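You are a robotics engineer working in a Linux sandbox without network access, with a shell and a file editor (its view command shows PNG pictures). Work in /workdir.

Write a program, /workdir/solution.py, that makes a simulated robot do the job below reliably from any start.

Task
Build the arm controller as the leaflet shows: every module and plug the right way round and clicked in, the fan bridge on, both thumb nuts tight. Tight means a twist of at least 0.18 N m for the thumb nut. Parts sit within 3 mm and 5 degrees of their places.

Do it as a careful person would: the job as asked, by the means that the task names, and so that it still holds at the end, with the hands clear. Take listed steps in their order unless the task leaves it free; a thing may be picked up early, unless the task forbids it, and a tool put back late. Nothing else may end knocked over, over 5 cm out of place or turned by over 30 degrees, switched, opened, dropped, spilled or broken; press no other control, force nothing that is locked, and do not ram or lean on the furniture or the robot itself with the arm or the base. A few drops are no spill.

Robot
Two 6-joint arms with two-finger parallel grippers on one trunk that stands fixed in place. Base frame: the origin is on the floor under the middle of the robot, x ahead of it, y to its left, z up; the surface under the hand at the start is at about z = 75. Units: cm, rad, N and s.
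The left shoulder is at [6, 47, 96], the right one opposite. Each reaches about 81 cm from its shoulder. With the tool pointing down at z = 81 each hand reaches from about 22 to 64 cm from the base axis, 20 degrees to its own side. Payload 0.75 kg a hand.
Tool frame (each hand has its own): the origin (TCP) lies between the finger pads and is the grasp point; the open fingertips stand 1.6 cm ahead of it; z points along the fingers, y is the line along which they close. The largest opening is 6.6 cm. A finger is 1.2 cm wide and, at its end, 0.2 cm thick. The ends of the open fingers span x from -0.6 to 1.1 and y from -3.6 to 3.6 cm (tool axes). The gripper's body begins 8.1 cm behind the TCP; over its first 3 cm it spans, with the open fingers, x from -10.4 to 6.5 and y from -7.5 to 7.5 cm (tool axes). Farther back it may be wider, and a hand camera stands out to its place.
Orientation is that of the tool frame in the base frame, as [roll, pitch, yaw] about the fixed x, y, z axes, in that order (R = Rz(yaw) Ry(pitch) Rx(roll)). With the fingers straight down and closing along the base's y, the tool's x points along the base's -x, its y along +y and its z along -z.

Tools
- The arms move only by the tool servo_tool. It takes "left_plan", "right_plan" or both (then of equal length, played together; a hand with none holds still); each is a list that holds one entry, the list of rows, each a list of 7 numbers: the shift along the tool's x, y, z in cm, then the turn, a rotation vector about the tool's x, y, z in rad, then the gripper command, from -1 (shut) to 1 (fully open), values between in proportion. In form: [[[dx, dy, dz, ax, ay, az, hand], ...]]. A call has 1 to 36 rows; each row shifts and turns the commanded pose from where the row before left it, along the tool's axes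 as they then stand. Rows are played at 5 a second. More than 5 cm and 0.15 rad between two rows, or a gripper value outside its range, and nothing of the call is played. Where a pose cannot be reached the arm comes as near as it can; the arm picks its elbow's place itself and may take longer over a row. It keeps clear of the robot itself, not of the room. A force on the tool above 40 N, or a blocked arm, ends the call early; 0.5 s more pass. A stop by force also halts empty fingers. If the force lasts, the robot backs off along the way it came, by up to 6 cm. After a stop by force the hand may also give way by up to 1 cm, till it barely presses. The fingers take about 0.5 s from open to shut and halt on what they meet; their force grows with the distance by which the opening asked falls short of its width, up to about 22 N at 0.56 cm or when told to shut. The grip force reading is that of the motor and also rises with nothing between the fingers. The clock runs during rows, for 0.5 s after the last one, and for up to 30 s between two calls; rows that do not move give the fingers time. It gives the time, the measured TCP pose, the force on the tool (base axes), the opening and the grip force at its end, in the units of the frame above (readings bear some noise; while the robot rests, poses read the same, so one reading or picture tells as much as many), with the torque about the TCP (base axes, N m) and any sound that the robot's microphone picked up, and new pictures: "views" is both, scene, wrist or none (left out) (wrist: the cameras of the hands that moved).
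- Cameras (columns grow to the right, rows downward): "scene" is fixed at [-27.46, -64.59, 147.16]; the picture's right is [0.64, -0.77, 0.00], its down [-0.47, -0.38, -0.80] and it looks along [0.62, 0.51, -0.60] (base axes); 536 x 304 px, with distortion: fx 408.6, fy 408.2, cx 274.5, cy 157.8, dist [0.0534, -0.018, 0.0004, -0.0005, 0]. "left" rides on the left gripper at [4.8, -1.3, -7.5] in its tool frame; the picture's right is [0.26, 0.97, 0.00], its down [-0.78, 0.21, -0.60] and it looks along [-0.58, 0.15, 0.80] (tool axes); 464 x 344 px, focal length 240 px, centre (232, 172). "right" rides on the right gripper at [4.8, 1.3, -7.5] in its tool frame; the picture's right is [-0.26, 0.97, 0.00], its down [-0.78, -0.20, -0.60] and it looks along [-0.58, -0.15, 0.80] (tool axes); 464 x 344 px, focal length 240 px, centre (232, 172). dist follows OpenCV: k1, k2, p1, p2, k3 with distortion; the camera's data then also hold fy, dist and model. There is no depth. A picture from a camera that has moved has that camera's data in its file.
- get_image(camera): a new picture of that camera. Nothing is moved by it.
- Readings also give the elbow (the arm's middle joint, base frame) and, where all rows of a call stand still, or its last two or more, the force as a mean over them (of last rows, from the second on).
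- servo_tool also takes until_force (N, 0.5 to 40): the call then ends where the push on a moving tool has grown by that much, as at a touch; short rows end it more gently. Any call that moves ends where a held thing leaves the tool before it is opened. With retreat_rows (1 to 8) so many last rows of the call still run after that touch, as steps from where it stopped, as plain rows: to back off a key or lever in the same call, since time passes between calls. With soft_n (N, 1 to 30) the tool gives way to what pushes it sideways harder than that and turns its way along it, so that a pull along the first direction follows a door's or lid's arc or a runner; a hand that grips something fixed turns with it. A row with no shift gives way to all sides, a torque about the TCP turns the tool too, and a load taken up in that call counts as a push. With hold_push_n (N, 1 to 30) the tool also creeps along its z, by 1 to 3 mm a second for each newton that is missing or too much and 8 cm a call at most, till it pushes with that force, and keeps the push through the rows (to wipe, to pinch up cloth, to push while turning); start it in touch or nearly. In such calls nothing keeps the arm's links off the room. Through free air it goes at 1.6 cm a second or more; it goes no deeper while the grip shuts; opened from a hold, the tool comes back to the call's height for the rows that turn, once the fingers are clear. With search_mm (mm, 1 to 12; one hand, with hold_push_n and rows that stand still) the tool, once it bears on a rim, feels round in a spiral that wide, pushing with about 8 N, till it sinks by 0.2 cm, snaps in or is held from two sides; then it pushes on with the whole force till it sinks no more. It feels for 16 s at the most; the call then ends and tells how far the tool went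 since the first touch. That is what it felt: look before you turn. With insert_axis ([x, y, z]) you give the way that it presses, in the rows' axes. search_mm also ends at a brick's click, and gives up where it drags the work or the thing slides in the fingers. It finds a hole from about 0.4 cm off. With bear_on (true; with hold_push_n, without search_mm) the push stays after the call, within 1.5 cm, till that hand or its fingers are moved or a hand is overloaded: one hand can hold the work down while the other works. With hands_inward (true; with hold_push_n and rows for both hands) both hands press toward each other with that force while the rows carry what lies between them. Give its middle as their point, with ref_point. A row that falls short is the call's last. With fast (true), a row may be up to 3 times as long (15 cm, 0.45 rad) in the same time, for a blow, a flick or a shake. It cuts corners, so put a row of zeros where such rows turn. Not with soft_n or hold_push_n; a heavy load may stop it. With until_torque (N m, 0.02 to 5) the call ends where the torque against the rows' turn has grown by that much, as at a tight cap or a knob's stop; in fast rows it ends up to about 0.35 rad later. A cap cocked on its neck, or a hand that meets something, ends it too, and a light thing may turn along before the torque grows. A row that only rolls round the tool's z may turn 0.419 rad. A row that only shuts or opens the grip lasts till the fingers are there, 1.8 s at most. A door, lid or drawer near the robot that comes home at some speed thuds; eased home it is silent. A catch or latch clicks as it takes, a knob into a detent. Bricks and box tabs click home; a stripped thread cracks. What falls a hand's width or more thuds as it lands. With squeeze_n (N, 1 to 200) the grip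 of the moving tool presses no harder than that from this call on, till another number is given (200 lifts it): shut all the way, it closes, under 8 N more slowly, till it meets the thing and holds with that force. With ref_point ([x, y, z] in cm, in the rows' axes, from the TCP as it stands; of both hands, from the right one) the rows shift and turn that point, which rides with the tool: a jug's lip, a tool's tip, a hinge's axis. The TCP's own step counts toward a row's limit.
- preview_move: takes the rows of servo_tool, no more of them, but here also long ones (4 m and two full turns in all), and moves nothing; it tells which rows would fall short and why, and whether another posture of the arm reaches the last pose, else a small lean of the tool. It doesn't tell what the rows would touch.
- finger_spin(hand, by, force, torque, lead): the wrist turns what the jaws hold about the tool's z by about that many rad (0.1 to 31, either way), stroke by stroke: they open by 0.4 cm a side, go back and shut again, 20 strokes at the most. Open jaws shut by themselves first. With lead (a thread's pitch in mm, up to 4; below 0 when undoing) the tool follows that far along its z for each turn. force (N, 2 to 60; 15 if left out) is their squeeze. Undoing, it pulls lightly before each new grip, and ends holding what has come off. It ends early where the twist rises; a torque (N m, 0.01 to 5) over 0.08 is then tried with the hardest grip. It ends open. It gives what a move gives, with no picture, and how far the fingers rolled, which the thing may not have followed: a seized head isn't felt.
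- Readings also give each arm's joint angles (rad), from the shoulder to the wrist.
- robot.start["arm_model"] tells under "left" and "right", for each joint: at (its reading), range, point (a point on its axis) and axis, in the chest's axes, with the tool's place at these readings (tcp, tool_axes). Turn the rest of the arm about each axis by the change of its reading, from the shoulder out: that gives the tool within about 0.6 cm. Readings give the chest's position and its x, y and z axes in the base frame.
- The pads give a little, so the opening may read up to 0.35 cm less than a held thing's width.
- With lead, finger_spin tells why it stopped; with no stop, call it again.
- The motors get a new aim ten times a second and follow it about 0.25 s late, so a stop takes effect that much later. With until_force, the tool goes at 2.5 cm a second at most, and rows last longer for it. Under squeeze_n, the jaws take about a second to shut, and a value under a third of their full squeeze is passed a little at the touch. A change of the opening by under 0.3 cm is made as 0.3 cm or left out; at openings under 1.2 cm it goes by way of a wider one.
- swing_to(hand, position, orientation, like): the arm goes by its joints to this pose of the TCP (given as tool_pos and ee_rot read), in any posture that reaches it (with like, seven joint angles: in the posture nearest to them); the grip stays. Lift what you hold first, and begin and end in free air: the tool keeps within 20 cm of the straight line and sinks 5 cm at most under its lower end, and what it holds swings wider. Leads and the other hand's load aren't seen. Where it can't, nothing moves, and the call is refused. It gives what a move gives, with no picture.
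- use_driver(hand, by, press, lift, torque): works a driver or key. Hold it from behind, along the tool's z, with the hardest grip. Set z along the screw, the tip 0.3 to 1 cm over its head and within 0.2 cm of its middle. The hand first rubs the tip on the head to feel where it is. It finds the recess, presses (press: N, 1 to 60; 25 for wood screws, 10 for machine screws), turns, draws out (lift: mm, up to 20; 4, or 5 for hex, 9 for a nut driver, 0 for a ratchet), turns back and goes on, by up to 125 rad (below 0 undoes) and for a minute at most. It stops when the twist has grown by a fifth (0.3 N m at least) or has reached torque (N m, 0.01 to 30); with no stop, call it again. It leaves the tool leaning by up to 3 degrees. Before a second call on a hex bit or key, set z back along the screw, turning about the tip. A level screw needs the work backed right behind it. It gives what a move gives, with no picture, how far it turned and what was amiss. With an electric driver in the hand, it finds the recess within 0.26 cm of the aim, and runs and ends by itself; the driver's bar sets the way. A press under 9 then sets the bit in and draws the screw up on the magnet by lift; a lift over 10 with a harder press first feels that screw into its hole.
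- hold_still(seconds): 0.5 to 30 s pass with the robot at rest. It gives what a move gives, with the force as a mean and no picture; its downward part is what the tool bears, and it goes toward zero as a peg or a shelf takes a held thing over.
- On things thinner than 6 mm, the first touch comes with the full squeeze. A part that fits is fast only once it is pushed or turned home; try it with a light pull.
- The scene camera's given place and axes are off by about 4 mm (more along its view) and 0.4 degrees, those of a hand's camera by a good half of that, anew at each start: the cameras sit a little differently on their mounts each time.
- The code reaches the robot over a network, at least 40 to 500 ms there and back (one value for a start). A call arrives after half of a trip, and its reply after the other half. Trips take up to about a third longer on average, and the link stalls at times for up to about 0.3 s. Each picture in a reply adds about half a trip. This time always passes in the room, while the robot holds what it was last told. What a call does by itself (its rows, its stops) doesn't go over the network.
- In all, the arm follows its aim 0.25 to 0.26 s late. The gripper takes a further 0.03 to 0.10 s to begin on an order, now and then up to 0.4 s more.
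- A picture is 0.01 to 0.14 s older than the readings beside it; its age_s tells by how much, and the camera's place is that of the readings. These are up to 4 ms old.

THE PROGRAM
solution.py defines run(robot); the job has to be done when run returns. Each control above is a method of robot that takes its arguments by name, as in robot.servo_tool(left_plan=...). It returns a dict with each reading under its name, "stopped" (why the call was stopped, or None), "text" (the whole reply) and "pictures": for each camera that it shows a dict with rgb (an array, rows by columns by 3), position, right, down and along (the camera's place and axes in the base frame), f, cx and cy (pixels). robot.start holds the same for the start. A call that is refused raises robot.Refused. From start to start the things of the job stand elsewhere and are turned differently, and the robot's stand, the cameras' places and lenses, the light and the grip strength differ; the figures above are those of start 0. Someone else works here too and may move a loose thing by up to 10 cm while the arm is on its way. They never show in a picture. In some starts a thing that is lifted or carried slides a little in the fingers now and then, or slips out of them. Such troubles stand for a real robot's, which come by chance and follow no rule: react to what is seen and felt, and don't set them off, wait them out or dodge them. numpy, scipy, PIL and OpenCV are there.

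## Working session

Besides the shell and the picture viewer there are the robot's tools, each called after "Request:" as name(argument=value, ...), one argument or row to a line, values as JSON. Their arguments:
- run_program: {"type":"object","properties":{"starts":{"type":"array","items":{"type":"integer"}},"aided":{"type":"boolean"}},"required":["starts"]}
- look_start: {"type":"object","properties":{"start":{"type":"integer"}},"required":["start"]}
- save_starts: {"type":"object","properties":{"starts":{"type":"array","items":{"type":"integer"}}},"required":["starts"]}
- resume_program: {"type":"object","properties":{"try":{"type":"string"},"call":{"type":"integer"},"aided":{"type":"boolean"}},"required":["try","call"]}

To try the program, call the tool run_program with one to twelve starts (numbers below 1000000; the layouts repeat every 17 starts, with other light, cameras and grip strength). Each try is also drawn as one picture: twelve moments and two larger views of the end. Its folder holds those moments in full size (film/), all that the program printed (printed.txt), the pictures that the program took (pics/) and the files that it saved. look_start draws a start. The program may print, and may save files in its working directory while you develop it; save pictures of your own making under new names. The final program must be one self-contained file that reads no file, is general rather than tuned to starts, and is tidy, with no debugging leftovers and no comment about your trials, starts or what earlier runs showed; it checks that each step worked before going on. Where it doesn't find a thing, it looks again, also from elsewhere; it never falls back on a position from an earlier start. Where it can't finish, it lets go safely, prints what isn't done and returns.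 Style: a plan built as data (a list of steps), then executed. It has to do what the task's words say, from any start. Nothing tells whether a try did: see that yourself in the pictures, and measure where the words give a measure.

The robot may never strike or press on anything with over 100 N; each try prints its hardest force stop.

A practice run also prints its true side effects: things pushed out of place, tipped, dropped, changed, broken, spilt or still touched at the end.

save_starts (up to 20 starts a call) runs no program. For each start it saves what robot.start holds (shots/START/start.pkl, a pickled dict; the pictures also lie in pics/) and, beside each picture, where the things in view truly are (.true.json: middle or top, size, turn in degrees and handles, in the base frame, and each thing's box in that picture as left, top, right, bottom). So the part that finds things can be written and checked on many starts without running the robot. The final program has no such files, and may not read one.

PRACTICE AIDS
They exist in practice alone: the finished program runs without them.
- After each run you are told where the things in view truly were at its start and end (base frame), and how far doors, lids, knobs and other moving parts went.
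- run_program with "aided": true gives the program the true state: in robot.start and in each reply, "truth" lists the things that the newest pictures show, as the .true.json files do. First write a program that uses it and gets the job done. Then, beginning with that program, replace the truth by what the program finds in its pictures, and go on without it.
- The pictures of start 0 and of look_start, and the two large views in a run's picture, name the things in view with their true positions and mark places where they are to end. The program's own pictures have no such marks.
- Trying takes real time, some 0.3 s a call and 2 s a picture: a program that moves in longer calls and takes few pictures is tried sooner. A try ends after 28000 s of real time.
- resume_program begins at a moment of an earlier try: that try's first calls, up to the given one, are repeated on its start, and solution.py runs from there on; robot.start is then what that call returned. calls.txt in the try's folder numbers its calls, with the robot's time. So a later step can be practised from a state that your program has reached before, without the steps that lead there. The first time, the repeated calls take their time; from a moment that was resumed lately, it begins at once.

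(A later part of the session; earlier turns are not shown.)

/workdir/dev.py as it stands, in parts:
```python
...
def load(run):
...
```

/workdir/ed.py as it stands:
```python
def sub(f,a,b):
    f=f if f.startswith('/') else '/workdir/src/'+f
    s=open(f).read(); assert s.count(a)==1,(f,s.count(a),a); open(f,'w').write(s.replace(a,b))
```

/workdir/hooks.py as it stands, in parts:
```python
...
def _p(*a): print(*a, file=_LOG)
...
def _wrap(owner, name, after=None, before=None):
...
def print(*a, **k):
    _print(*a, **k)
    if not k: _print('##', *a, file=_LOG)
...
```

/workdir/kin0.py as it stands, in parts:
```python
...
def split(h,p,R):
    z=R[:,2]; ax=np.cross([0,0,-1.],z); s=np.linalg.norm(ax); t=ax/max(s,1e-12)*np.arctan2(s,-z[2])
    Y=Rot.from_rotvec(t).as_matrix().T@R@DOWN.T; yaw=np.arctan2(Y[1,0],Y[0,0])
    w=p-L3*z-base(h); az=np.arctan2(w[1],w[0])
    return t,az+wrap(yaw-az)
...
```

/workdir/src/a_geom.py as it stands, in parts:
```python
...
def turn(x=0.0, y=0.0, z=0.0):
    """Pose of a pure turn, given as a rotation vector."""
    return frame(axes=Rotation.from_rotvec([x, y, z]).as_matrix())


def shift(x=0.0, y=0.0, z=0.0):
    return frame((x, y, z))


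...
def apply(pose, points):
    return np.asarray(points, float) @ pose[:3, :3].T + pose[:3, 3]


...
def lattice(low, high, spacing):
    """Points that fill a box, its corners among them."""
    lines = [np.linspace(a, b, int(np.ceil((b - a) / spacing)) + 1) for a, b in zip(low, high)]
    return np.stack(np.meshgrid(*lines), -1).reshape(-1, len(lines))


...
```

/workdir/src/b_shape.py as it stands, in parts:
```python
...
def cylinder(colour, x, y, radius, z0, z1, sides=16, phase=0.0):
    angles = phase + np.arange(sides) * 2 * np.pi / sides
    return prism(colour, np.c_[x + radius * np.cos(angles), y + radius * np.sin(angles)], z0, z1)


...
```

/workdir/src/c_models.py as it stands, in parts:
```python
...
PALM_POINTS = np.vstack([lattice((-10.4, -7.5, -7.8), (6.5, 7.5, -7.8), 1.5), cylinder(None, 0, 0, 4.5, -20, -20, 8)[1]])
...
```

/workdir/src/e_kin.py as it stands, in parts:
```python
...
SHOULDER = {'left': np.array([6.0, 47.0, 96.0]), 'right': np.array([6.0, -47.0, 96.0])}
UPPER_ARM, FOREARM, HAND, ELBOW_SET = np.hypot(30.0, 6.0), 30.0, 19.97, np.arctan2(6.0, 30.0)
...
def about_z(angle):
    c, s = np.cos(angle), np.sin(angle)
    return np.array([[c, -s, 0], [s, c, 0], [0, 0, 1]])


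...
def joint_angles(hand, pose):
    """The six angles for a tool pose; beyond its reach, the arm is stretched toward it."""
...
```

```bash
cd /workdir; cat > t24.py <<'E'
# clearance between arm (palm points, links) and the true leaflet at every look of some runs
import sys, pickle, glob, json, numpy as np
from solution_lib import *
LEAF={1:(50.0,-41.8,-93),2:(42.1,-44.3,-101),3:(43.9,-44.9,-99),4:(50.2,-40.6,-97),6:(39.5,-29.5,-95),7:(43.4,-34.2,-95),8:(45.5,-40.5,-95),9:(43.4,-39.2,-95),10:(43.4,-29.2,-95),14:(43.4,-29.2,-95),11:(48.4,-39.2,-95),15:(48.4,-39.2,-95),12:(53.4,-44.2,-95),16:(53.4,-44.2,-95)}
for k in range(17):
    for f in glob.glob(f'shots/{k}/pics/*.true.json'):
        for t in json.load(open(f))['things']:
            if t['name']=='controller leaflet': LEAF[k]=(*t['centre'][:2],t['yaw'])
def sheet(k):
    x,y,a=LEAF[k]; T=shift(x,y,75)@turn(z=np.radians(a))
    u,v=np.meshgrid(np.linspace(-21,21,85),np.linspace(0,1,66))
    return apply(T,np.c_[u.ravel(),(-9.65+19.3*v).ravel(),26.5*v.ravel()])
for run in sorted(glob.glob('runs/'+sys.argv[1]+'*')):
    k=int(run.split('start')[1])%17
    if k not in LEAF: continue
    S=sheet(k); from scipy.spatial import cKDTree; tree=cKDTree(S)
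    V=pickle.load(open(run+'/log.pkl','rb')); rows=[]
    for i,v in enumerate(V):
        q=joint_angles(v['arm'],v['tool']); sh=SHOULDER[v['arm']]
        el=sh+about_z(q[0])@[UPPER_ARM*np.sin(q[1]+ELBOW_SET),0,UPPER_ARM*np.cos(q[1]+ELBOW_SET)]
        wr=apply(v['tool'],(0,0,-HAND))
        palm=tree.query(apply(v['tool'],PALM_POINTS))[0].min()
        fore=tree.query(np.linspace(el,wr,30))[0].min()
        rows.append((i+1,v['arm'],palm,fore,wr))
    print(run,k,LEAF[k],'palm',[(r[0],round(r[2],1)) for r in sorted(rows,key=lambda r:r[2])[:4]],'fore',[(r[0],round(r[3],1)) for r in sorted(rows,key=lambda r:r[3])[:4]])
E
head -20 build.py; head -8 t23.py
```

```text
import glob,sys
text=''.join(open(f).read() for f in sorted(glob.glob('/workdir/src/*.py')))
if 'final' not in sys.argv: text+=open('/workdir/hooks.py').read()
for extra in sys.argv[1:]:
    if extra.endswith('.py'): text+=open(extra).read()
compile(text,'solution.py','exec'); open('/workdir/solution.py','w').write(text)
import glob,re,collections,sys,numpy as np
R=collections.defaultdict(list)
for run in sorted(sum((glob.glob('runs/'+p+'*') for p in sys.argv[1:]),[])):
    L=open(run+'/log.txt').read().split('\npick ')[1:]
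    for s in L:
        h=s.split('\n')[0]; m=re.search(r'ease \d+ steps, left ([-\d.]+)[^\n]*\n +holds w ([\d.]+)',s); z=float(re.search(r'at \[([^\]]*)\]',h).group(1).split()[2])
        if m and 'MAKE' not in h and abs(z-75.4)<.15:
            name=re.split(' left| right',h)[0]; t=float(re.search(r'tilt ([-\d.]+)',h).group(1))
```

```bash
cd /workdir; export OMP_NUM_THREADS=1; cat src/*.py > solution_lib.py; python3 t24.py 036; python3 t24.py 032 | cut -c1-260
```

```text
runs/036_start208 4 (50.2, -40.6, -97.0) palm [(17, np.float64(2.4)), (16, np.float64(2.6)), (29, np.float64(3.1)), (28, np.float64(3.1))] fore [(17, np.float64(9.1)), (16, np.float64(10.1)), (29, np.float64(12.5)), (28, np.float64(13.3))]
runs/036_start249 11 (48.5, -39.2, -102.0) palm [(24, np.float64(2.9)), (93, np.float64(3.1)), (23, np.float64(3.5)), (92, np.float64(4.5))] fore [(24, np.float64(15.7)), (23, np.float64(16.8)), (93, np.float64(18.1)), (92, np.float64(19.5))]
runs/036_start256 1 (50.0, -41.8, -93) palm [(27, np.float64(3.9)), (28, np.float64(4.3)), (65, np.float64(6.0)), (66, np.float64(6.3))] fore [(28, np.float64(11.8)), (27, np.float64(12.4)), (66, np.float64(18.2)), (65, np.float64(18.8))]
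runs/036_start37 3 (43.9, -44.9, -99.0) palm [(22, np.float64(2.9)), (21, np.float64(3.2)), (17, np.float64(3.4)), (78, np.float64(3.6))] fore [(25, np.float64(15.4)), (22, np.float64(15.6)), (24, np.float64(16.4)), (21, np.float64(16.7))]
runs/036_start41 7 (43.4, -34.2, -102.0) palm [(75, np.float64(5.2)), (78, np.float64(5.7)), (74, np.float64(6.1)), (77, np.float64(6.3))] fore [(22, np.float64(19.5)), (75, np.float64(20.2)), (78, np.float64(20.4)), (21, np.float64(20.7))]
runs/036_start43 9 (43.4, -39.2, -102.0) palm [(23, np.float64(2.7)), (21, np.float64(3.0)), (76, np.float64(3.0)), (22, np.float64(3.0))] fore [(23, np.float64(15.3)), (22, np.float64(16.4)), (21, np.float64(16.5)), (26, np.float64(17.2))]
runs/036_start44 10 (43.5, -29.2, -102.0) palm [(67, np.float64(3.9)), (19, np.float64(4.4)), (18, np.float64(4.9)), (66, np.float64(5.0))] fore [(67, np.float64(18.4)), (19, np.float64(18.5)), (14, np.float64(19.2)), (18, np.float64(19.6))]
runs/036_start46 12 (53.4, -44.2, -95) palm [(89, np.float64(1.9)), (22, np.float64(2.6)), (23, np.float64(2.7)), (26, np.float64(3.0))] fore [(18, np.float64(11.4)), (17, np.float64(12.5)), (23, np.float64(14.0)), (22, np.float64(14.9))]
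runs/036_start50 16 (53.4, -44.2, -102.0) palm [(22, np.float64(2.8)), (78, np.float64(2.9)), (21, np.float64(3.2)), (25, np.float64(4.2))] fore [(17, np.float64(12.9)), (16, np.float64(13.9)), (22, np.float64(15.4)), (21, np.float64(16.6))]
runs/036_start88 3 (43.9, -44.9, -99.0) palm [(22, np.float64(3.1)), (21, np.float64(3.3)), (76, np.float64(3.3)), (25, np.float64(3.4))] fore [(25, np.float64(15.4)), (22, np.float64(15.7)), (24, np.float64(16.4)), (21, np.float64(16.7))]
runs/032_start18 1 (50.0, -41.8, -93) palm [(28, np.float64(2.9)), (27, np.float64(3.0)), (16, np.float64(4.3)), (17, np.float64(4.5))] fore [(17, np.float64(10.6)), (16, np.float64(11.3)), (28, np.float64(12.9)), (27, np.float64(13.6))]
runs/032_start19 2 (42.1, -44.3, -101.0) palm [(24, np.float64(2.6)), (23, np.float64(2.9)), (27, np.float64(3.3)), (26, np.float64(3.6))] fore [(17, np.float64(12.3)), (24, np.float64(12.5)), (16, np.float64(13.2)), (23, np.float64(13.5))]
runs/032_start21 4 (50.2, -40.6, -97.0) palm [(16, np.float64(2.8)), (33, np.float64(3.0)), (32, np.float64(3.2)), (19, np.float64(4.9))] fore [(16, np.float64(10.1)), (33, np.float64(12.4)), (32, np.float64(13.3)), (22, np.float64(14.6))]
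runs/032_start25 8 (45.5, -40.5, -97.0) palm [(123, np.float64(2.7)), (124, np.float64(2.8)), (46, np.float64(3.8)), (64, np.float64(4.0))] fore [(64, np.float64(11.1)), (63, np.float64(12.0)), (46, np.float64(13.9)), (45, np.float64(14.8))]
runs/032_start27 10 (43.5, -29.2, -102.0) palm [(91, np.float64(4.3)), (26, np.float64(4.4)), (18, np.float64(4.6)), (25, np.float64(4.8))] fore [(26, np.float64(18.5)), (91, np.float64(18.7)), (18, np.float64(18.8)), (15, np.float64(19.0))]
runs/032_start28 11 (48.5, -39.2, -102.0) palm [(30, np.float64(3.1)), (29, np.float64(3.5)), (125, np.float64(3.5)), (124, np.float64(4.5))] fore [(30, np.float64(15.7)), (29, np.float64(16.8)), (125, np.float64(18.4)), (124, np.float64(19.5))]
runs/032_start29 12 (53.4, -44.2, -95) palm [(104, np.float64(1.8)), (23, np.float64(2.5)), (22, np.float64(2.6)), (103, np.float64(2.8))] fore [(18, np.float64(11.5)), (17, np.float64(12.5)), (23, np.float64(14.0)), (22, np.float64(15.0))]
runs/032_start31 14 (43.4, -29.2, -102.0) palm [(135, np.float64(2.8)), (164, np.float64(3.0)), (123, np.float64(3.0)), (134, np.float64(3.2))] fore [(123, np.float64(16.6)), (135, np.float64(16.6)), (117, np.float64(16.8)), (93, np.float64(17.2))]
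```

```bash
cd /workdir; cat src/a_geom.py src/b_shape.py src/c_models.py
```

```text
from collections import deque, namedtuple
from itertools import islice
from operator import attrgetter

import cv2
import numpy as np
from scipy import sparse
from scipy.linalg import block_diag
from scipy.spatial.transform import Rotation


# ---------------------------------------------------------------- poses (4 x 4, cm)

def frame(position=(0, 0, 0), axes=None):
    pose = np.eye(4)
    pose[:3, 3] = position
    if axes is not None:
        pose[:3, :3] = axes
    return pose


def turn(x=0.0, y=0.0, z=0.0):
    """Pose of a pure turn, given as a rotation vector."""
    return frame(axes=Rotation.from_rotvec([x, y, z]).as_matrix())


def shift(x=0.0, y=0.0, z=0.0):
    return frame((x, y, z))


def inverse(pose):
    return frame(-pose[:3, :3].T @ pose[:3, 3], pose[:3, :3].T)


def apply(pose, points):
    return np.asarray(points, float) @ pose[:3, :3].T + pose[:3, 3]


def to_vector(pose):
    return np.r_[pose[:3, 3], Rotation.from_matrix(pose[:3, :3]).as_rotvec()]


def from_vector(vector):
    return frame(vector[:3], Rotation.from_rotvec(vector[3:]).as_matrix())


def heading(pose):
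    return float(np.arctan2(pose[1, 0] - pose[0, 1], pose[0, 0] + pose[1, 1]))


def slant(pose):
    """The angle between a pose's z and the plumb line."""
    return float(np.arccos(np.clip(pose[2, 2], -1, 1)))


def offset(pose, other):
    """How far a pose lies from another sideways and upward, and by what angle."""
    way = to_vector(inverse(other) @ pose)
    return norm(way[:2]), way[2], norm(way[3:])


def levelled(pose):
    """The upright pose at the same place whose x lies under the most level of this pose's axes."""
    x, y = pose[:2, np.argmin(np.abs(pose[2, :3]))]
    return shift(*pose[:3, 3]) @ turn(z=np.arctan2(y, x))


def lattice(low, high, spacing):
    """Points that fill a box, its corners among them."""
    lines = [np.linspace(a, b, int(np.ceil((b - a) / spacing)) + 1) for a, b in zip(low, high)]
    return np.stack(np.meshgrid(*lines), -1).reshape(-1, len(lines))


def wrap(angle):
    return (angle + np.pi) % (2 * np.pi) - np.pi


def norm(vector):
    return float(np.linalg.norm(vector))


def unit(vector):
    return np.asarray(vector, float) / norm(vector)


def spreads(*values):
    return np.diag(np.square(values))


# ---------------------------------------------------------------- solids

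def prism(colour, ring, z0, z1):
    ring = np.asarray(ring, float)
    return colour, np.c_[ring, np.full(len(ring), z0)], np.c_[ring, np.full(len(ring), z1)]


def box(colour, x, y, size_x, size_y, z0, z1, bevel=0.0):
    a, b = size_x / 2, size_y / 2
    half = [(a, b - bevel), (a - bevel, b), (bevel - a, b), (-a, b - bevel)] if bevel else [(a, b), (-a, b)]
    return prism(colour, np.r_[half, -np.array(half)] + (x, y), z0, z1)


def cylinder(colour, x, y, radius, z0, z1, sides=16, phase=0.0):
    angles = phase + np.arange(sides) * 2 * np.pi / sides
    return prism(colour, np.c_[x + radius * np.cos(angles), y + radius * np.sin(angles)], z0, z1)


def walls(colour, x, y, size_x, size_y, thickness, z0, z1):
    """Four walls round an opening of the given size."""
    t = thickness
    return ([box(colour, x + s * (size_x + t) / 2, y, t, size_y + 2 * t, z0, z1) for s in (-1, 1)]
            + [box(colour, x, y + s * (size_y + t) / 2, size_x, t, z0, z1) for s in (-1, 1)])


class Shape:
    """Convex solids. Faces with one colour and one facing share a shade; colour None is not compared.

    Sheen is the colour that a polished thing takes on where it faces sideways.
    """

    def __init__(self, solids, sheen=None):
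        points, self.faces, normals, self.shade_of, shades = [], [], [], [], {}
        for colour, low, high in solids:
            n, first = len(low), len(points)
            points += [*low, *high]
            rings = [n + np.arange(n), np.arange(n)[::-1]]
            if norm(high - low) > 0.05:
                rings += [np.array([i, (i + 1) % n, n + (i + 1) % n, n + i]) for i in range(n)]
            for ring in rings:
                corners = np.array([points[first + i] for i in ring])
                normal = np.cross(corners, np.roll(corners, -1, 0)).sum(0)
                normal /= norm(normal)
                level = abs(normal[2]) > 0.7
                facing = 'level' if level else round(np.arctan2(normal[1], normal[0]) * 4 / np.pi + 0.01) % 8
                self.faces.append(first + ring)
                normals.append(normal)
                self.shade_of.append(shades.setdefault((colour, facing), len(shades)) if colour else -1)
        self.points, self.normals = np.array(points), np.array(normals)
        self.boxes = np.array([(np.vstack(rings).min(0), np.vstack(rings).max(0)) for _, *rings in solids])
        self.low, self.high = self.points.min(0), self.points.max(0)
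        self.middle, self.radius = (self.low + self.high) / 2, norm(self.high - self.low) / 2
        self.anchors = np.array([ring[0] for ring in self.faces])
        self.colours = np.array([colour for colour, _ in shades]).reshape(-1, 3)
        self.side_colours = np.minimum(self.colours, sheen) if sheen else 0.7 * self.colours
        self.facings = self.normals[[self.shade_of.index(i) for i in range(len(shades))]]
        self.waist = max(self.boxes, key=lambda box: np.prod((box[1] - box[0])[:2])).mean(0)

    def shades(self, pose):
        """The usual shades under light from above."""
        return self.side_colours + (self.colours - self.side_colours) * np.abs(self.facings @ pose[2, :3])[:, None]

    def resting(self, pose):
        """This pose shifted so that the middle is over the origin and the lowest point at its height."""
        return shift(*-apply(pose, self.middle)[:2], -apply(pose, self.points)[:, 2].min()) @ pose


# ---------------------------------------------------------------- the kit
# Each thing's origin is the middle of its underside; its axes are the board's once it is in place:
# x from the drivers toward the processor, y toward the BASE socket.

BLACK, DARK, STEEL = (22, 22, 25), (48, 48, 52), (175, 175, 178)
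TABLE_GREY, TRAY_BLUE, BOARD_GREEN = (165, 162, 165), (90, 145, 178), (42, 100, 68)
PCB_TOP, SOCKET_TOP, POST_TOP, STUD_TOP = 1.72, 2.14, 4.66, 6.0
PCB_SIZE, TRAY_SIZE = np.array([11.04, 17.36]), np.array([20.9, 49.9])
TABLE, TRAY_FLOOR = 75.0, 0.4

SOCKETS = {                                       # middle and size of the opening
    'processor': (2.625, 3.62, 2.14, 4.97),
    'regulator': (2.63, -2.21, 1.96, 3.15),
    'relay': (3.64, -6.61, 1.35, 1.72),
    'BASE': (-2.50, 5.435, 1.94, 1.555),
    'LIFT': (-2.50, 1.715, 1.94, 1.555),
    'GRIP': (-2.50, -2.00, 1.94, 1.555),
    'inner terminal': (-0.80, -5.62, 1.14, 2.05),
    'outer terminal': (-4.30, -6.21, 1.14, 2.05),
}
STUDS = {'first stud': (0.83, 7.835), 'second stud': (0.83, -7.835)}


def board_shape():
    solids = [box((85, 85, 95), 0, 0, 12, 18.4, 0.2, 1.12, 0.15), box(BOARD_GREEN, 0, 0, *PCB_SIZE, PCB_TOP - 0.16, PCB_TOP)]
    solids += [cylinder(STEEL, x, y, 0.24, PCB_TOP, PCB_TOP + 0.005, 12) for x in (-5.09, 5.09) for y in (-8.12, 8.12)]
    for socket in SOCKETS.values():
        solids += walls(DARK, *socket, 0.135, PCB_TOP, SOCKET_TOP)
    for i, (x, y) in enumerate(STUDS.values()):
        solids += [cylinder((45, 70 + i, 20), x, y, 0.57, PCB_TOP, POST_TOP, 6, np.pi / 6),
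                   cylinder((150, 125 + i, 35), x, y, 0.57, POST_TOP, POST_TOP + 0.005, 6, np.pi / 6),
                   cylinder((150, 150 + i, 150), x, y, 0.27, POST_TOP, STUD_TOP, 12)]
    lettering = [(4.8, 3.75, 7.3), (-4.45, 5.6, 2.3), (-4.45, 1.8, 2.3), (-4.45, -1.95, 2.3)]
    return Shape(solids + [box(None, x, y, 0.6, length, PCB_TOP, PCB_TOP + 0.003) for x, y, length in lettering])


def tray_shape():
    inner = TRAY_SIZE - 0.64
    return Shape([box(TRAY_BLUE, 0, 0, *inner, TRAY_FLOOR - 0.01, TRAY_FLOOR), box(TABLE_GREY, 0, 0, 70, 100, -0.01, 0)]
                 + walls((80, 135, 170), 0, 0, *inner, 0.32, 0, 0.98))


def processor_shape():
    return Shape([box(DARK, 0, 0, 1.9, 4.7, 0, 0.8), box((90, 45, 125), 0, 0, 2.42, 5.19, 0.8, 0.94),
                  box(STEEL, 0, -0.19, 1.98, 2.38, 0.94, 1.88), box((176, 176, 178), 0, -2.085, 0.86, 0.73, 0.94, 1.28),
                  box(DARK, 0.3, 1.8, 0.76, 0.76, 0.94, 1.13), box((180, 175, 170), -0.7, 1.9, 0.35, 0.49, 0.94, 1.2)])


def regulator_shape():
    return Shape([box(DARK, 0, 0, 1.7, 2.9, 0, 0.8), box((35, 55, 130), 0, 0, 2.23, 3.4, 0.8, 0.92),
                  box((65, 65, 70), 0, 0.7, 1.29, 1.31, 0.92, 1.82, 0.12)]
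                 + [cylinder(STEEL, x, -0.895, 0.4, 0.92, 1.9) for x in (-0.495, 0.495)])


def relay_shape():
    return Shape([box(DARK, 0, 0, 1.08, 1.45, 0, 0.75), box((225, 135, 40), 0, 0, 1.57, 1.965, 0.75, 2.35)])


def driver_shape(colour):
    fin, bed = tuple(0.95 * np.array(colour)), tuple(0.5 * np.array(colour))
    return Shape([box(DARK, 0, 0, 1.65, 1.35, 0, 0.8), box(colour, 0, 0, 2.2, 1.81, 0.8, 0.94),
                  box(bed, 0.305, 0, 1.385, 1.38, 0.94, 1.23), box(DARK, -0.73, 0.4, 0.29, 0.375, 0.94, 1.13),
                  cylinder(STEEL, -0.75, -0.4, 0.21, 0.94, 1.15, 12)]
                 + [box(fin, 0.305, 0.313 * i, 1.385, 0.128, 1.23, 2.2) for i in range(-2, 3)])


def plug_shape():
    poles = (-0.75, -0.25, 0.25, 0.75)
    return Shape([box((35, 120, 65), 0, 0, 0.9, 1.75, 0, 0.76), box((60, 165, 95), 0, 0, 1.36, 2.16, 0.76, 2.2)]
                 + [cylinder(STEEL, 0.21, y, 0.185, 2.2, 2.205, 12) for y in poles]
                 + [box(BLACK, -0.68, y, 0.02, 0.295, 1.09, 1.51) for y in poles])


def bridge_shape():
    return Shape([box((30, 135, 215), 0, 0, 4.4, 18.0, 0, 0.36), box(DARK, 0, 0, 3.97, 3.94, 0.36, 1.56, 0.2),
                  cylinder((30, 30, 36), 0, 0, 1.865, 1.56, 1.562, 24), cylinder((70, 70, 76), 0, 0, 0.71, 1.56, 1.564)]
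                 + [cylinder((35, 75, 110), 0, y, 0.37, 0.36, 0.365) for y in (-7.84, 7.84)])


def nut_shape():
    top = [((175, 138, 45), 1.305), ((145, 105, 22), 1.245), ((175, 138, 46), 0.385), (BLACK, 0.335)]
    underside = [((110, 80, 20), 0.75), ((165, 130, 40), 0.69), (BLACK, 0.335)]
    return Shape([cylinder((165, 130, 45), 0, 0, 1.305, 0.42, 1.35, 32), cylinder((160, 125, 30), 0, 0, 0.75, 0.01, 0.42)]
                 + [cylinder(colour, 0, 0, radius, 1.35, 1.353 + 0.003 * i, 32) for i, (colour, radius) in enumerate(top)]
                 + [cylinder(colour, 0, 0, radius, 0.006 - 0.003 * i, 0.01) for i, (colour, radius) in enumerate(underside)],
                 sheen=(65, 90, 55))


# A grip is the fingertips' place on the part, the heading of the line across the jaws and the part's width there.
# Symmetry tells how often a part looks the same in a full turn; 0 is round.
Kind = namedtuple('Kind', 'name count symmetry shape grips')
DRIVER_GRIPS = [((0.3, 0, 1.36), 0, 1.4)]
KIT = [
    Kind('processor', 1, 1, processor_shape(), [((0, -0.19, 1.15), 90, 2.0)]),
    Kind('regulator', 1, 1, regulator_shape(), [((0, 0.55, 1.15), 90, 1.4)]),
    Kind('relay', 1, 2, relay_shape(), [((0, 0, 1.2), 0, 2.0), ((0, 0, 1.2), 90, 1.6)]),
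    Kind('red driver', 1, 1, driver_shape((160, 35, 35)), DRIVER_GRIPS),
    Kind('yellow driver', 1, 1, driver_shape((185, 150, 35)), DRIVER_GRIPS),
    Kind('white driver', 1, 1, driver_shape((175, 175, 180)), DRIVER_GRIPS),
    Kind('terminal plug', 2, 1, plug_shape(), [((0, 0, 1.2), 0, 2.2), ((0, 0, 1.2), 90, 1.4)]),
    Kind('fan bridge', 1, 2, bridge_shape(), [((0, 0, 0.7), 0, 4.0), ((0, 0, 0.7), 90, 4.0)]),
    Kind('thumb nut', 2, 0, nut_shape(), [((0, 0, 0.55), angle, 2.6) for angle in (0, 45, 90, 135)]),
]


def postures(kind, lean=(0, 0)):
    """For each face that a part can lie on, the upright one first, its poses at enough headings."""
    faces = [turn(), turn(x=np.pi), turn(y=np.pi / 2), turn(x=np.pi / 2), turn(y=-np.pi / 2), turn(x=-np.pi / 2)]
    steps = 4 * int(np.ceil(1.75 * kind.shape.radius))
    for i, face in enumerate(faces[:(3, 6, 4)[kind.symmetry]]):
        count = steps if i > 1 or any(lean) else steps // kind.symmetry if kind.symmetry else 1
        if np.ptp(apply(face, kind.shape.points)[:, 2]) < 4:
            yield [kind.shape.resting(turn(z=2 * np.pi * step / steps) @ turn(*lean) @ face) for step in range(count)]


def finger_shape(side):
    """A finger and its carrier in the tool's axes, with the jaws shut."""
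    def section(z, x0, x1, y0, y1):
        return np.array([(x1, y1, z), (x0, y1, z), (x0, y0, z), (x1, y0, z)])

    carrier = np.array([(1.9, -3.8), (2.45, -4.2), (2.75, -4.8), (2.7, -5.4), (2.2, -6.0), (2.1, -8.1), (-1.5, -8.1), (-1.5, -3.8)])
    solids = [(section(-6.0, -2.8, 2.32, 0.7, 3.55), section(1.5, -0.13, 0.82, 0, 0.3)),
              (np.insert(carrier, 1, 3.6, 1), np.insert(carrier, 1, 0.6, 1))]
    return Shape([(None, (a * [1, side, 1])[::side], (b * [1, side, 1])[::side]) for a, b in solids])


BARE_FLOOR = Shape([box(TRAY_BLUE, 0, 0, 100, 100, -0.01, 0)])
FINGERS = {side: finger_shape(side) for side in (-1, 1)}
FINGERTIP = np.array([0.35, 0.0, 1.5])
PALM_POINTS = np.vstack([lattice((-10.4, -7.5, -7.8), (6.5, 7.5, -7.8), 1.5), cylinder(None, 0, 0, 4.5, -20, -20, 8)[1]])
FINGER_EDGES = np.array([[(0.58, 0, 1.496), (0.06, 0, 1.506)],
                         [(-0.258, 0.035, 1.148), (-1.576, 0.392, -2.549)],
                         [(0.865, 0.407, 1.253), (1.362, 1.468, -1.2)]])


def finger_points(finger):
    shank = np.linspace(finger.points[4:8], finger.points[:4], 20)
    return np.vstack([*shank, *(shank + np.roll(shank, 1, 1)) / 2, finger.points[8:]])


FINGER_POINTS = {side: finger_points(finger) for side, finger in FINGERS.items()}


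def open_fingers(opening):
    """Points on the outside of both fingers, in the tool's axes."""
    return np.vstack([points + (0, side * opening / 2, 0) for side, points in FINGER_POINTS.items()])
```

```bash
cd /workdir; cat src/d_vision.py
```

```text
# ---------------------------------------------------------------- vision: draw the models, compare, correct

SOFTNESS, COARSE = 0.65, 1.2                      # blur in pixels: of a lens, and for coarse searches
Body = namedtuple('Body', 'shape pose')
Fit = namedtuple('Fit', 'motion doubt agreement')


def blur(image, sigma):
    return cv2.GaussianBlur(image, (0, 0), sigma, borderType=cv2.BORDER_REPLICATE)


def grow(mask, radius):
    return cv2.dilate(mask.astype(np.uint8), np.ones((2 * radius + 1,) * 2, np.uint8)) > 0


def sample(image, pixels):
    pixels = np.ascontiguousarray(pixels[:, None], np.float32)
    return cv2.remap(image, pixels, None, cv2.INTER_CUBIC, borderMode=cv2.BORDER_REPLICATE)[:, 0]


def edge_band(image, sigma):
    return blur(image, sigma) - blur(image, 2 * sigma + 1.5)


def contrast(image):
    root = np.sqrt(image + 8)
    return blur(root, COARSE) - blur(root, 4 * COARSE)


def white_balance(rgb):
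    """The gains that give the table, which is the bright grey that fills most of a picture, its usual colour."""
    colours = blur(rgb.astype(np.float32), 1.5).reshape(-1, 3) + 1
    colours = colours[colours.mean(1) >= np.median(colours.mean(1))]
    hues, grey = np.log(colours / colours.mean(1, keepdims=True)), np.zeros(3)
    for reach in (0.3, 0.2, 0.12, 0.08):
        distances = np.linalg.norm(hues - grey, axis=1)
        alike = distances <= max(reach, distances.min())
        grey = np.median(hues[alike], 0)
    return np.float32(TABLE_GREY / np.median(colours[alike], 0))


class View:
    """A picture of a hand camera with the pose that the camera is believed to have had."""

    def __init__(self, picture, pose, gains=1.0):
        self.image = picture['rgb'].astype(np.float32) * gains
        self.focal, self.centre = picture['f'], np.array([picture['cx'], picture['cy']]) - 0.5
        self.size = np.array(self.image.shape[1::-1])
        self.pose, self.contrast = pose, contrast(self.image)

    def project(self, points):
        local = apply(inverse(self.pose), points)
        return self.focal * local[..., :2] / np.maximum(local[..., 2:], 0.5) + self.centre

    def flow(self, origin, motion, points):
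        """How the pixels of points, given in the axes of origin, change with the six parts of a motion there."""
        here, *near = (self.project(apply(origin @ from_vector(motion + step), points)) for step in 1e-4 * np.eye(7, 6, -1))
        return (np.stack(near, -1) - here[..., None]) * 1e4

    def rays(self, pixels):
        flat = (np.asarray(pixels, float) - self.centre) / self.focal
        return np.concatenate([flat, np.ones_like(flat[..., :1])], -1) @ self.pose[:3, :3].T

    def on_plane(self, pixels, height):
        rays = self.rays(pixels)
        return self.pose[:3, 3] + rays * (height - self.pose[2, 3]) / np.minimum(rays[..., 2:], -1e-3)

    def window(self, bodies, margin):
        """The part of the picture round these bodies, as (low corner, high corner); None if out of sight."""
        pixels = np.vstack([self.project(apply(body.pose, body.shape.points)) for body in bodies])
        low = np.maximum(pixels.min(0) - margin, 0).astype(int)
        high = np.minimum(pixels.max(0) + margin, self.size).astype(int)
        return (low, high) if (high - low).min() > margin + 4 else None

    def crop(self, window):
        (u0, v0), (u1, v1) = window
        return self.image[v0:v1, u0:u1]


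class Drawing:
    """The bodies as a view would show them in a window, finer than its pixels."""

    def __init__(self, view, bodies, window, fine=2):
        low, high = window
        self.window, self.fine = window, fine
        self.width, self.height = high - low
        xs, ys = (((np.arange(n * fine) + 0.5) / fine - 0.5 + low[i] - view.centre[i]).astype(np.float32)
                  / np.float32(view.focal) for i, n in enumerate(high - low))
        near = np.zeros((len(ys), len(xs)), np.float32)
        label = np.zeros(near.shape, np.int16)
        shades, self.owners = [np.zeros((1, 3))], [None]
        to_camera = inverse(view.pose)
        for body in bodies:
            if self._draw(body.shape, to_camera @ body.pose, len(self.owners), xs, ys, near, label):
                shades.append(body.shape.shades(body.pose))
                self.owners += [body] * len(shades[-1])
        self.shades = np.vstack(shades).astype(np.float32)
        count = self.width * self.height
        cells = label.reshape(self.height, fine, self.width, fine).transpose(0, 2, 1, 3).reshape(count, -1)
        self.cover = sparse.csr_matrix((np.full(cells.size, fine ** -2, np.float32), cells.ravel(),
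                                        np.arange(count + 1) * fine ** 2), shape=(count, len(self.shades)))
        self.known = (cells.min(1) > 0).reshape(self.height, self.width)
        self.label, self.near = label[fine // 2::fine, fine // 2::fine], near[fine // 2::fine, fine // 2::fine]

    @staticmethod
    def _draw(shape, pose, first, xs, ys, near, label):
        points = apply(pose, shape.points)
        flat = points[:, :2] / np.maximum(points[:, 2:], 1e-3)
        columns, rows = np.searchsorted(xs, flat[:, 0]), np.searchsorted(ys, flat[:, 1])
        if columns.min() == columns.max() or rows.min() == rows.max():
            return False
        normals = shape.normals @ pose[:3, :3].T
        offsets = (normals * points[shape.anchors]).sum(1)
        for face in np.flatnonzero(offsets < -1e-3):
            ring = shape.faces[face]
            c0, c1, r0, r1 = columns[ring].min(), columns[ring].max(), rows[ring].min(), rows[ring].max()
            if c0 == c1 or r0 == r1:
                continue
            x, y = xs[c0:c1], ys[r0:r1, None]
            p, q = points[ring].T, points[np.roll(ring, 1)].T
            a, b, c = p[1] * q[2] - p[2] * q[1], p[2] * q[0] - p[0] * q[2], p[0] * q[1] - p[1] * q[0]
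            limits = (-(b * y + c) / np.where(a == 0, 1e-12, a)).astype(np.float32)
            inside = ((x >= limits[:, a >= 0].max(1, keepdims=True, initial=-9))
                      & (x <= limits[:, a < 0].min(1, keepdims=True, initial=9)))
            slope = (normals[face] / offsets[face]).astype(np.float32)
            nearness = slope[0] * x + (slope[1] * y + slope[2])
            inside &= nearness > near[r0:r1, c0:c1]
            np.copyto(near[r0:r1, c0:c1], nearness, where=inside)
            label[r0:r1, c0:c1][inside] = first + shape.shade_of[face] if shape.shade_of[face] >= 0 else 0
        return True

    def mask(self, bodies):
        return np.array([any(owner is body for body in bodies) for owner in self.owners])[self.label]

    def paint(self, shades):
        return (self.cover @ shades).reshape(self.height, self.width, 3)

    def best_shades(self, image, softness, stiffness):
        """The shades that best explain the image, held near the usual ones by stiffness."""
        usable = (~grow(~self.known, 2)).astype(np.float32)[..., None]
        areas = (self.cover.T @ usable.ravel())[:, None]
        gain = ((image * usable).sum((0, 1)) + 1) / ((self.paint(self.shades) * usable).sum((0, 1)) + 1)
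        usual = self.shades * np.clip(gain, 0.5, 1.8).astype(np.float32)
        shades = usual.copy()
        for _ in range(8):
            rest = blur((image - blur(self.paint(shades), softness)) * usable, softness)
            shades += 1.4 * (self.cover.T @ rest.reshape(-1, 3) + stiffness * (usual - shades)) / (areas + stiffness)
        return shades


def align(view, others, movers, origin, doubt, total, scales):
    """Move the movers as one rigid thing, beginning with the motion total, till their drawing lies on the picture.

    The motion is counted along and about the axes of origin; doubt is the covariance expected of those six.
    The fit holds the motion, the covariance that is left and how well the edges agree (0 to 1).
    """
    spread = np.linalg.cholesky(doubt + 1e-12 * np.eye(6))
    for scale in scales:
        motion = origin @ from_vector(total) @ inverse(origin)
        moved = [Body(body.shape, motion @ body.pose) for body in movers]
        window = view.window(moved, int(6 + 4 * scale))
        if window is None:
            return Fit(np.eye(4), doubt, 0.0)
        drawing = Drawing(view, others + moved, window, 2 if scale > 1 or np.prod(window[1] - window[0]) > 30000 else 3)
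        image = view.crop(window)
        model = blur(drawing.paint(drawing.best_shades(image, SOFTNESS, 6.0 * scale ** 3)), SOFTNESS)
        hidden = grow(~drawing.known, 2)
        model[hidden] = image[hidden]
        seen, wanted = edge_band(image, scale), edge_band(model, scale)
        slopes = np.stack([cv2.Scharr(wanted, -1, 1, 0), cv2.Scharr(wanted, -1, 0, 1)], -1) / 32
        strength = blur((slopes ** 2).sum((2, 3)), scale + 0.5)
        kernel = np.ones((2 * int(1.5 + scale) + 1,) * 2, np.uint8)
        own = drawing.mask(moved)
        own_near = cv2.dilate(drawing.near * own, kernel)
        chosen = ((own_near > cv2.dilate(drawing.near * ~own, kernel)) & ~grow(hidden, int(scale))
                  & (strength > (1.5 / scale) ** 2))
        chosen[:2], chosen[-2:], chosen[:, :2], chosen[:, -2:] = False, False, False, False
        rows, columns = np.nonzero(chosen)
        if len(rows) < 40:
            return Fit(np.eye(4), doubt, 0.0)
        stride = len(rows) // 12000 + 1
        rows, columns = rows[::stride], columns[::stride]
        pixels = np.c_[columns, rows] + window[0]
        points = view.pose[:3, 3] + view.rays(pixels) / own_near[rows, columns, None]
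        points = apply(inverse(motion @ origin), points)
        flow = view.flow(origin, total, points) @ spread
        noise = np.sqrt((1.5 / scale) ** 2 + (0.35 * scale) ** 2 * strength[rows, columns])[:, None]
        jacobian = (slopes[rows, columns] @ flow / noise[..., None]).reshape(-1, 6)
        wanted = wanted[rows, columns] / noise
        for _ in range(8):
            found = sample(seen, view.project(apply(origin @ from_vector(total), points)) - window[0]) / noise
            errors = found - wanted
            weights = np.repeat(1 / (1 + (errors ** 2).sum(1) / 3), 3) * stride / (250 * scale)
            covariance = np.linalg.inv(jacobian.T @ (jacobian * weights[:, None]) + np.eye(6))
            total = total - spread @ covariance @ (jacobian.T @ (weights * errors.ravel()) + np.linalg.solve(spread, total))
    found = np.clip(found, -4, 4)
    return Fit(origin @ from_vector(total) @ inverse(origin), spread @ covariance @ spread.T,
               float((found * wanted).sum() / (norm(found) * norm(wanted) + 1e-9)))


def matches(view, others, movers, reach, halo=3):
    """How well the movers, drawn in their usual colours, match the picture at each shift up to reach pixels."""
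    window = view.window(movers, halo + 3)
    drawing = window and Drawing(view, others + movers, window, 1)
    mask = window and (grow(drawing.mask(movers), halo) & ~grow(~drawing.known, 2)).astype(np.float32)
    if not window or mask.sum() < 60:
        return np.zeros((2 * reach + 1,) * 2)
    known = drawing.known.astype(np.float32)[..., None]
    model = drawing.paint(drawing.shades)
    model = contrast(np.where(known > 0, model, blur(model * known, 3) / (blur(known, 3)[..., None] + 1e-3))) * mask[..., None]
    area = cv2.copyMakeBorder(view.contrast, *[reach] * 4, cv2.BORDER_CONSTANT)
    area = area[window[0][1]:window[1][1] + 2 * reach, window[0][0]:window[1][0] + 2 * reach]
    energy = np.maximum(cv2.matchTemplate((area ** 2).sum(2), mask, cv2.TM_CCORR), 0)
    return cv2.matchTemplate(area, model, cv2.TM_CCORR) / np.sqrt((energy + 0.02 * mask.sum()) * (model ** 2).sum() + 1e-6)


def search(view, others, movers, origin, doubt):
    """The likeliest motion among those that only shift the movers in the picture, and how well they then match."""
    window = view.window(movers, 0)
    if window is None:
        return np.zeros(6), 0.0
    middle = view.on_plane(np.mean(window, 0), apply(movers[0].pose, movers[0].shape.middle)[2])
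    flow = view.flow(origin, np.zeros(6), apply(inverse(origin), middle))
    scatter = flow @ doubt @ flow.T + np.eye(2)
    reach = int(min(3 * np.sqrt(np.linalg.eigvalsh(scatter)[1]), 90))
    shifts = np.mgrid[-reach:reach + 1, -reach:reach + 1][::-1].reshape(2, -1)
    scores = matches(view, others, movers, reach).ravel()
    best = np.argmax(scores - 0.01 * (shifts * np.linalg.solve(scatter, shifts)).sum(0))
    return doubt @ flow.T @ np.linalg.solve(scatter, shifts[:, best]), float(scores[best])


def locate(view, others, movers, origin, doubt, scales=(2.0, 1.2, 0.7, 0.7)):
    return align(view, others, movers, origin, doubt, search(view, others, movers, origin, doubt)[0], scales)


def tint(colours):
    """The mean hue of some colours, as a point whose distance from grey is their saturation."""
    red, green, blue = colours.T
    return (np.stack([red - green, (red + green) / 2 - blue]) / (colours.mean(1) + 10)).mean(1)


def appraise(view, others, body):
    """The share of a body that is in plain sight, and how far its tint is from what glare could make of the usual one."""
    window = view.window([body], 2)
    if window is None:
        return 0.0, 0.0
    drawing = Drawing(view, others + [body], window, 1)
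    own = drawing.mask([body])
    whole = cv2.contourArea(cv2.convexHull(view.project(apply(body.pose, body.shape.points)).astype(np.float32)))
    inner = ~grow(~own, 1)
    if inner.sum() < 10:
        return 0.0, 0.0
    seen, usual = tint(view.crop(window)[inner]), tint(drawing.paint(drawing.shades)[inner])
    return own.sum() / whole, norm(seen - usual * np.clip(seen @ usual / (usual @ usual + 1e-6), 0.35, 1.3))


def oddness(view, bodies, window=None):
    """How much each pixel differs from the drawing, in hue more than in brightness; and that drawing."""
    window = window or (np.zeros(2, int), view.size)
    drawing, image = Drawing(view, bodies, window, 1), view.crop(window)
    model = blur(drawing.paint(drawing.best_shades(image, SOFTNESS, 50.0)), SOFTNESS)
    gap = (np.sqrt(image + 8) - np.sqrt(np.maximum(model, 0) + 8)) * ~grow(~drawing.known, 3)[..., None]
    gap -= 0.6 * gap.mean(2, keepdims=True)
    return np.linalg.norm(blur(gap, 1.0), axis=2), drawing


def explained(view, others, body):
    """The share of the oddness at a body's place that goes when it is drawn there."""
    window = view.window([body], 16)
    if window is None:
        return 0.0
    before, (after, drawing) = oddness(view, others, window)[0], oddness(view, others + [body], window)
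    own = drawing.mask([body])
    return max(float(1 - (after[own].sum() + 1) / (before[own].sum() + 1)), -0.2)


def oddest_point(scenes, points):
    """That one of some points which looks oddest in all these pairs of a view and the known things in it."""
    oddities = 0.0
    for view, bodies in scenes:
        width = 0.6 * view.focal / norm(points.mean(0) - view.pose[:3, 3])
        oddities += np.log(sample(blur(np.minimum(oddness(view, bodies)[0], 4), width), view.project(points)) + 0.3)
    return points[np.argmax(oddities / len(scenes) - 0.01 * ((points - points.mean(0))[:, :2] ** 2).sum(1))]


def odd_spots(view, bodies):
    """The pixels round which the picture differs most from the drawing, the oddest first."""
    odd, drawing = oddness(view, bodies)
    odd = blur(odd, 4.0) * ~grow(~drawing.known, 3)
    rows, columns = np.nonzero((odd >= cv2.dilate(odd, np.ones((15, 15), np.uint8))) & (odd > 1.5))
    return np.c_[columns, rows][np.argsort(-odd[rows, columns])]


def camera_offset(views):
    """How far a camera lies from its given place on the hand, by the fingers' outlines in (view, opening) pairs."""
    offset = np.zeros(3)
    greys = [blur(view.image.mean(2), 0.7) for view, _ in views]
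    for reach in (22, 16, 10, 6, 3, 2):
        steps = np.arange(-reach, reach + 0.1, 0.25)
        slopes, gaps = [], []
        for (view, opening), grey in zip(views, greys):
            for side in (-1, 1):
                edges = (FINGER_EDGES + (0, opening / 2, 0)) * (1, side, 1) - offset
                inside = view.project(edges.mean((0, 1)))
                for edge, count in zip(edges, (5, 24, 24)):
                    points = np.linspace(*edge, count)
                    pixels = view.project(points)
                    normal = (pixels[-1] - pixels[0])[::-1] * (-1, 1)
                    normal *= np.sign(normal @ (pixels[0] - inside)) / norm(normal)
                    line = (pixels[:, None] + steps[:, None] * normal).reshape(-1, 2)
                    rise = 4 * np.gradient(sample(grey, line).reshape(count, -1), axis=1)
                    rise *= sample(grey, line - 2 * normal).reshape(count, -1) < 75
                    clear = rise.max(1) > 10
                    gaps.append(steps[rise.argmax(1)][clear])
                    slopes.append(np.stack([(view.project(points - 0.01 * axis) - pixels) @ normal / 0.01
                                            for axis in np.eye(3)], 1)[clear])
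        slopes, gaps, change = np.vstack(slopes), np.concatenate(gaps), np.zeros(3)
        for _ in range(10):
            weighted = slopes.T / np.sqrt(1 + ((gaps - slopes @ change) / 0.5) ** 2)
            change = np.linalg.solve(weighted @ slopes + 4 * np.eye(3), weighted @ gaps - 4 * offset)
        offset += change
    return offset
```

```bash
cd /workdir; export OMP_NUM_THREADS=1; python3 - <<'E'
from ed import sub
sub('c_models.py',"""PALM_POINTS = np.vstack([lattice((-10.4, -7.5, -7.8), (6.5, 7.5, -7.8), 1.5), cylinder(None, 0, 0, 4.5, -20, -20, 8)[1]])""",
"""PALM_POINTS = np.vstack([lattice((-10.4, -7.5, -7.8), (6.5, 7.5, -7.8), 1.5), lattice((-10.4, -7.5, -11.1), (6.5, 7.5, -11.1), 17.0),
                         cylinder(None, 0, 0, 4.5, -20, -20, 8)[1]])""")
E
cat >> hooks.py <<'E'
def _cstep(r, s, arm, *a, **k):
    if 'cgoal' in _S: _S['ctrace'].append(np.r_[(apply(arm.pose, _S['cpt']) - _S['cgoal']) * 10, arm.force[2], np.degrees(arm.angles - joint_angles(arm.name, arm.aim))[:5] * 10].round(0).astype(int).tolist())
_wrap(Arm, 'nudge', _cstep)
_wrap(Arm, 'centre', lambda r, s, arm, g, pt: (_S.pop('cgoal'), len(_S['ctrace']) > 12 and _p('      trace', _S['ctrace'])), lambda arm, g, pt: _S.update(cgoal=apply(g, pt), cpt=pt, ctrace=[]))
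E
python3 build.py; cat fake.py | head -60; grep -h "^ *route\|^pick" runs/036_start208/log.txt | head -5
```

```text
# a stand-in robot with a crude world, drawn by the program's own renderer: catches slips of the pen
import pickle,sys,numpy as np
REL={'fan bridge':[(10.5,0)],'processor':[(8.8,18)],'regulator':[(9.8,-14)],'relay':[(9.8,-21)],'red driver':[(2.3,13.5)],'yellow driver':[(2.3,20.5)],'white driver':[(-4.2,13.5)],'terminal plug':[(-4.7,-13.5),(-4.7,-20.5)],'thumb nut':[(2.5,-13.5),(2.5,-20.5)]}
def make(G,centre,tumble={},slips=(),seed=0):
    globals().update({k:v for k,v in G.items() if not k.startswith('__') and k not in ('print',)})
    return Fake(centre,tumble,slips,seed)
class Fake:
    class Refused(Exception): pass
    def __init__(s,centre,tumble,slips,seed):
        st=pickle.load(open('/workdir/shots/0/start.pkl','rb')); s.rng=np.random.default_rng(seed); s.slips=set(slips); s.lifts=0; s.t=0; s.hits={}
        s.T={h:frame(st[h+'_tool_pos'],Rotation.from_euler('xyz',st[h+'_ee_rot']).as_matrix()) for h in SHOULDER}
        s.C=dict(s.T); s.w={h:6.6 for h in SHOULDER}; s.F={h:0. for h in SHOULDER}; s.twist=0; s.held={h:None for h in SHOULDER}; s.mount={}
        for h in SHOULDER:
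            p=st['pictures'][h]; M=inverse(s.T[h])@frame(p['position'],Rotation.from_matrix(np.stack([p['right'],p['down'],p['along']],1)).as_matrix())
            s.mount[h]=shift(*camera_offset([(View(p,M),6.6)]))@M
        s.B=shift(*centre,FLOOR); s.board,s.tray=(Thing(Kind(n,1,1,sh,[])) for n,sh in (('board',board_shape()),('tray',tray_shape())))
        s.board.put(s.B); s.tray.put(s.B@shift(2.8,0,-.4)); s.parts=[]
        for k in KIT:
            for xy in REL[k.name]:
                p=Thing(k); p.put(s.B@shift(*xy)); p.turns=0; p.home=False; s.parts.append(p)
        s.start=dict(st,text='',stopped=None)
    def drop(s,p,face=None):
        P=p.pose
        if face is None: 
            i=np.argmax(np.abs(P[2,:3])); a=P[:3,i]*np.sign(P[2,i])
            if not p.kind.symmetry and i<2: a=unit(np.array([0,0,1.])-P[:3,2]*P[2,2])
            R=turn(*np.cross(a,(0,0,1))*(np.arccos(np.clip(a[2],-1,1))/max(norm(np.cross(a,(0,0,1))),1e-9)))@frame(axes=P[:3,:3])
        else: R=turn(z=s.rng.uniform(0,7))@face
        m=p.middle; R=shift(*m[:2],0)@p.shape.resting(R); z=s.ground(p,R); p.put(shift(z=z)@R)
    def ground(s,p,P):
        l=apply(inverse(s.B),P[:3,3])
        if slant(P)<.1:
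            if any(norm(l[:2]-x[:2])<.15 for x in SOCKETS.values()): return FLOOR+PCB_TOP
            if p.name=='fan bridge' and norm(l[:2]-(.83,0))<.15: return FLOOR+POST_TOP
            if p.name=='thumb nut' and any(norm(l[:2]-x)<.15 for x in STUDS.values()): return FLOOR+max(NUT_START-p.turns*.0136,NUT_HOME)
        return float(Relief([t for t in [s.tray,s.board]+s.parts if t is not p],0).under(apply(P,lattice(p.shape.low*.6,p.shape.high*.6,.5))).max())
    def reply(s,text='',stopped=None):
        r=dict(text=text,stopped=stopped,time_s=s.t)
        for h in SHOULDER:
            r.update({h+'_tool_pos':s.T[h][:3,3].copy(),h+'_ee_rot':Rotation.from_matrix(s.T[h][:3,:3]).as_euler('xyz'),h+'_width':s.w[h],h+'_ft_force':[0,0,s.F[h]],h+'_ft_torque':[0,0,s.twist+s.rng.normal()*.03]})
        return r
    def servo_tool(s,ref_point=(0,0,0),until_torque=None,**k):
        (key,plan),=k.items(); h=key[:-5]; text=''; s.t+=.8
        for row in plan[0]:
            row=np.array(row); s.t+=.2
            if norm(row[:3])>5 or norm(row[3:6])>(.15 if norm(row[3:5]) else .419): raise s.Refused(str(row))
            old=s.T[h]; s.T[h]=s.C[h]=s.C[h]@shift(*ref_point)@from_vector(row[:6])@shift(*-np.array(ref_point)); want=(row[6]+1)*3.3; p=s.held[h]
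            q=joint_angles(h,s.T[h])
            if (q<LOWEST_ANGLES-.15).any() or (q>HIGHEST_ANGLES+.15).any() or q[2]<.2: s.hits['limit %s'%np.flatnonzero((q<LOWEST_ANGLES-.15)|(q>HIGHEST_ANGLES+.15))]=round(s.t)
            if p and want>s.w[h]: s.T[h]=s.C[h]=old; s.held[h]=None; s.drop(p); s.w[h]=want; s.F[h]=0; s.twist=0; p=None
            elif not p:
                s.w[h]=want
                if want<.1:
                    tip=apply(s.T[h],FINGERTIP); p=min(s.parts,key=lambda p:gap(tip[None],p))
                    if gap(tip[None],p)<.1 and tip[2]<p.top-.3:
                        y=apply(inverse(s.T[h])@p.pose,p.shape.points)[:,1]; s.held[h]=p; s.w[h]=np.ptp(y) if not(p.upright and p.kind.grips[0][2]<np.ptp(y)-.3 and p.name[:3] in 'pro reg red yel whi fan') else p.kind.grips[0][2]
                        s.rel=inverse(s.T[h])@p.pose; s.lifts+=1; s.z0=s.T[h][2,3]; s.way=0
                    else: p=None
            if p:
                if s.F[h]>0 and abs(row[5])>.04 and norm(row[3:5])==0: s.T[h]=shift(z=-.3)@old@shift(*ref_point)@from_vector(row[:6])@shift(*-np.array(ref_point))
  route processor 0.2 left  0.1s
pick processor left across [ 1. -0.  0.] tilt -0.00  at [50.54 28.15 75.4 ] call 11
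  route regulator 12.4 right  0.3s
pick regulator right across [ 1. -0.  0.] tilt 0.47  at [51.68 -3.84 75.4 ] call 54
  route regulator 13.8 right spot [40.9  -3.04] up [0. 0. 1.] 0.5s
```

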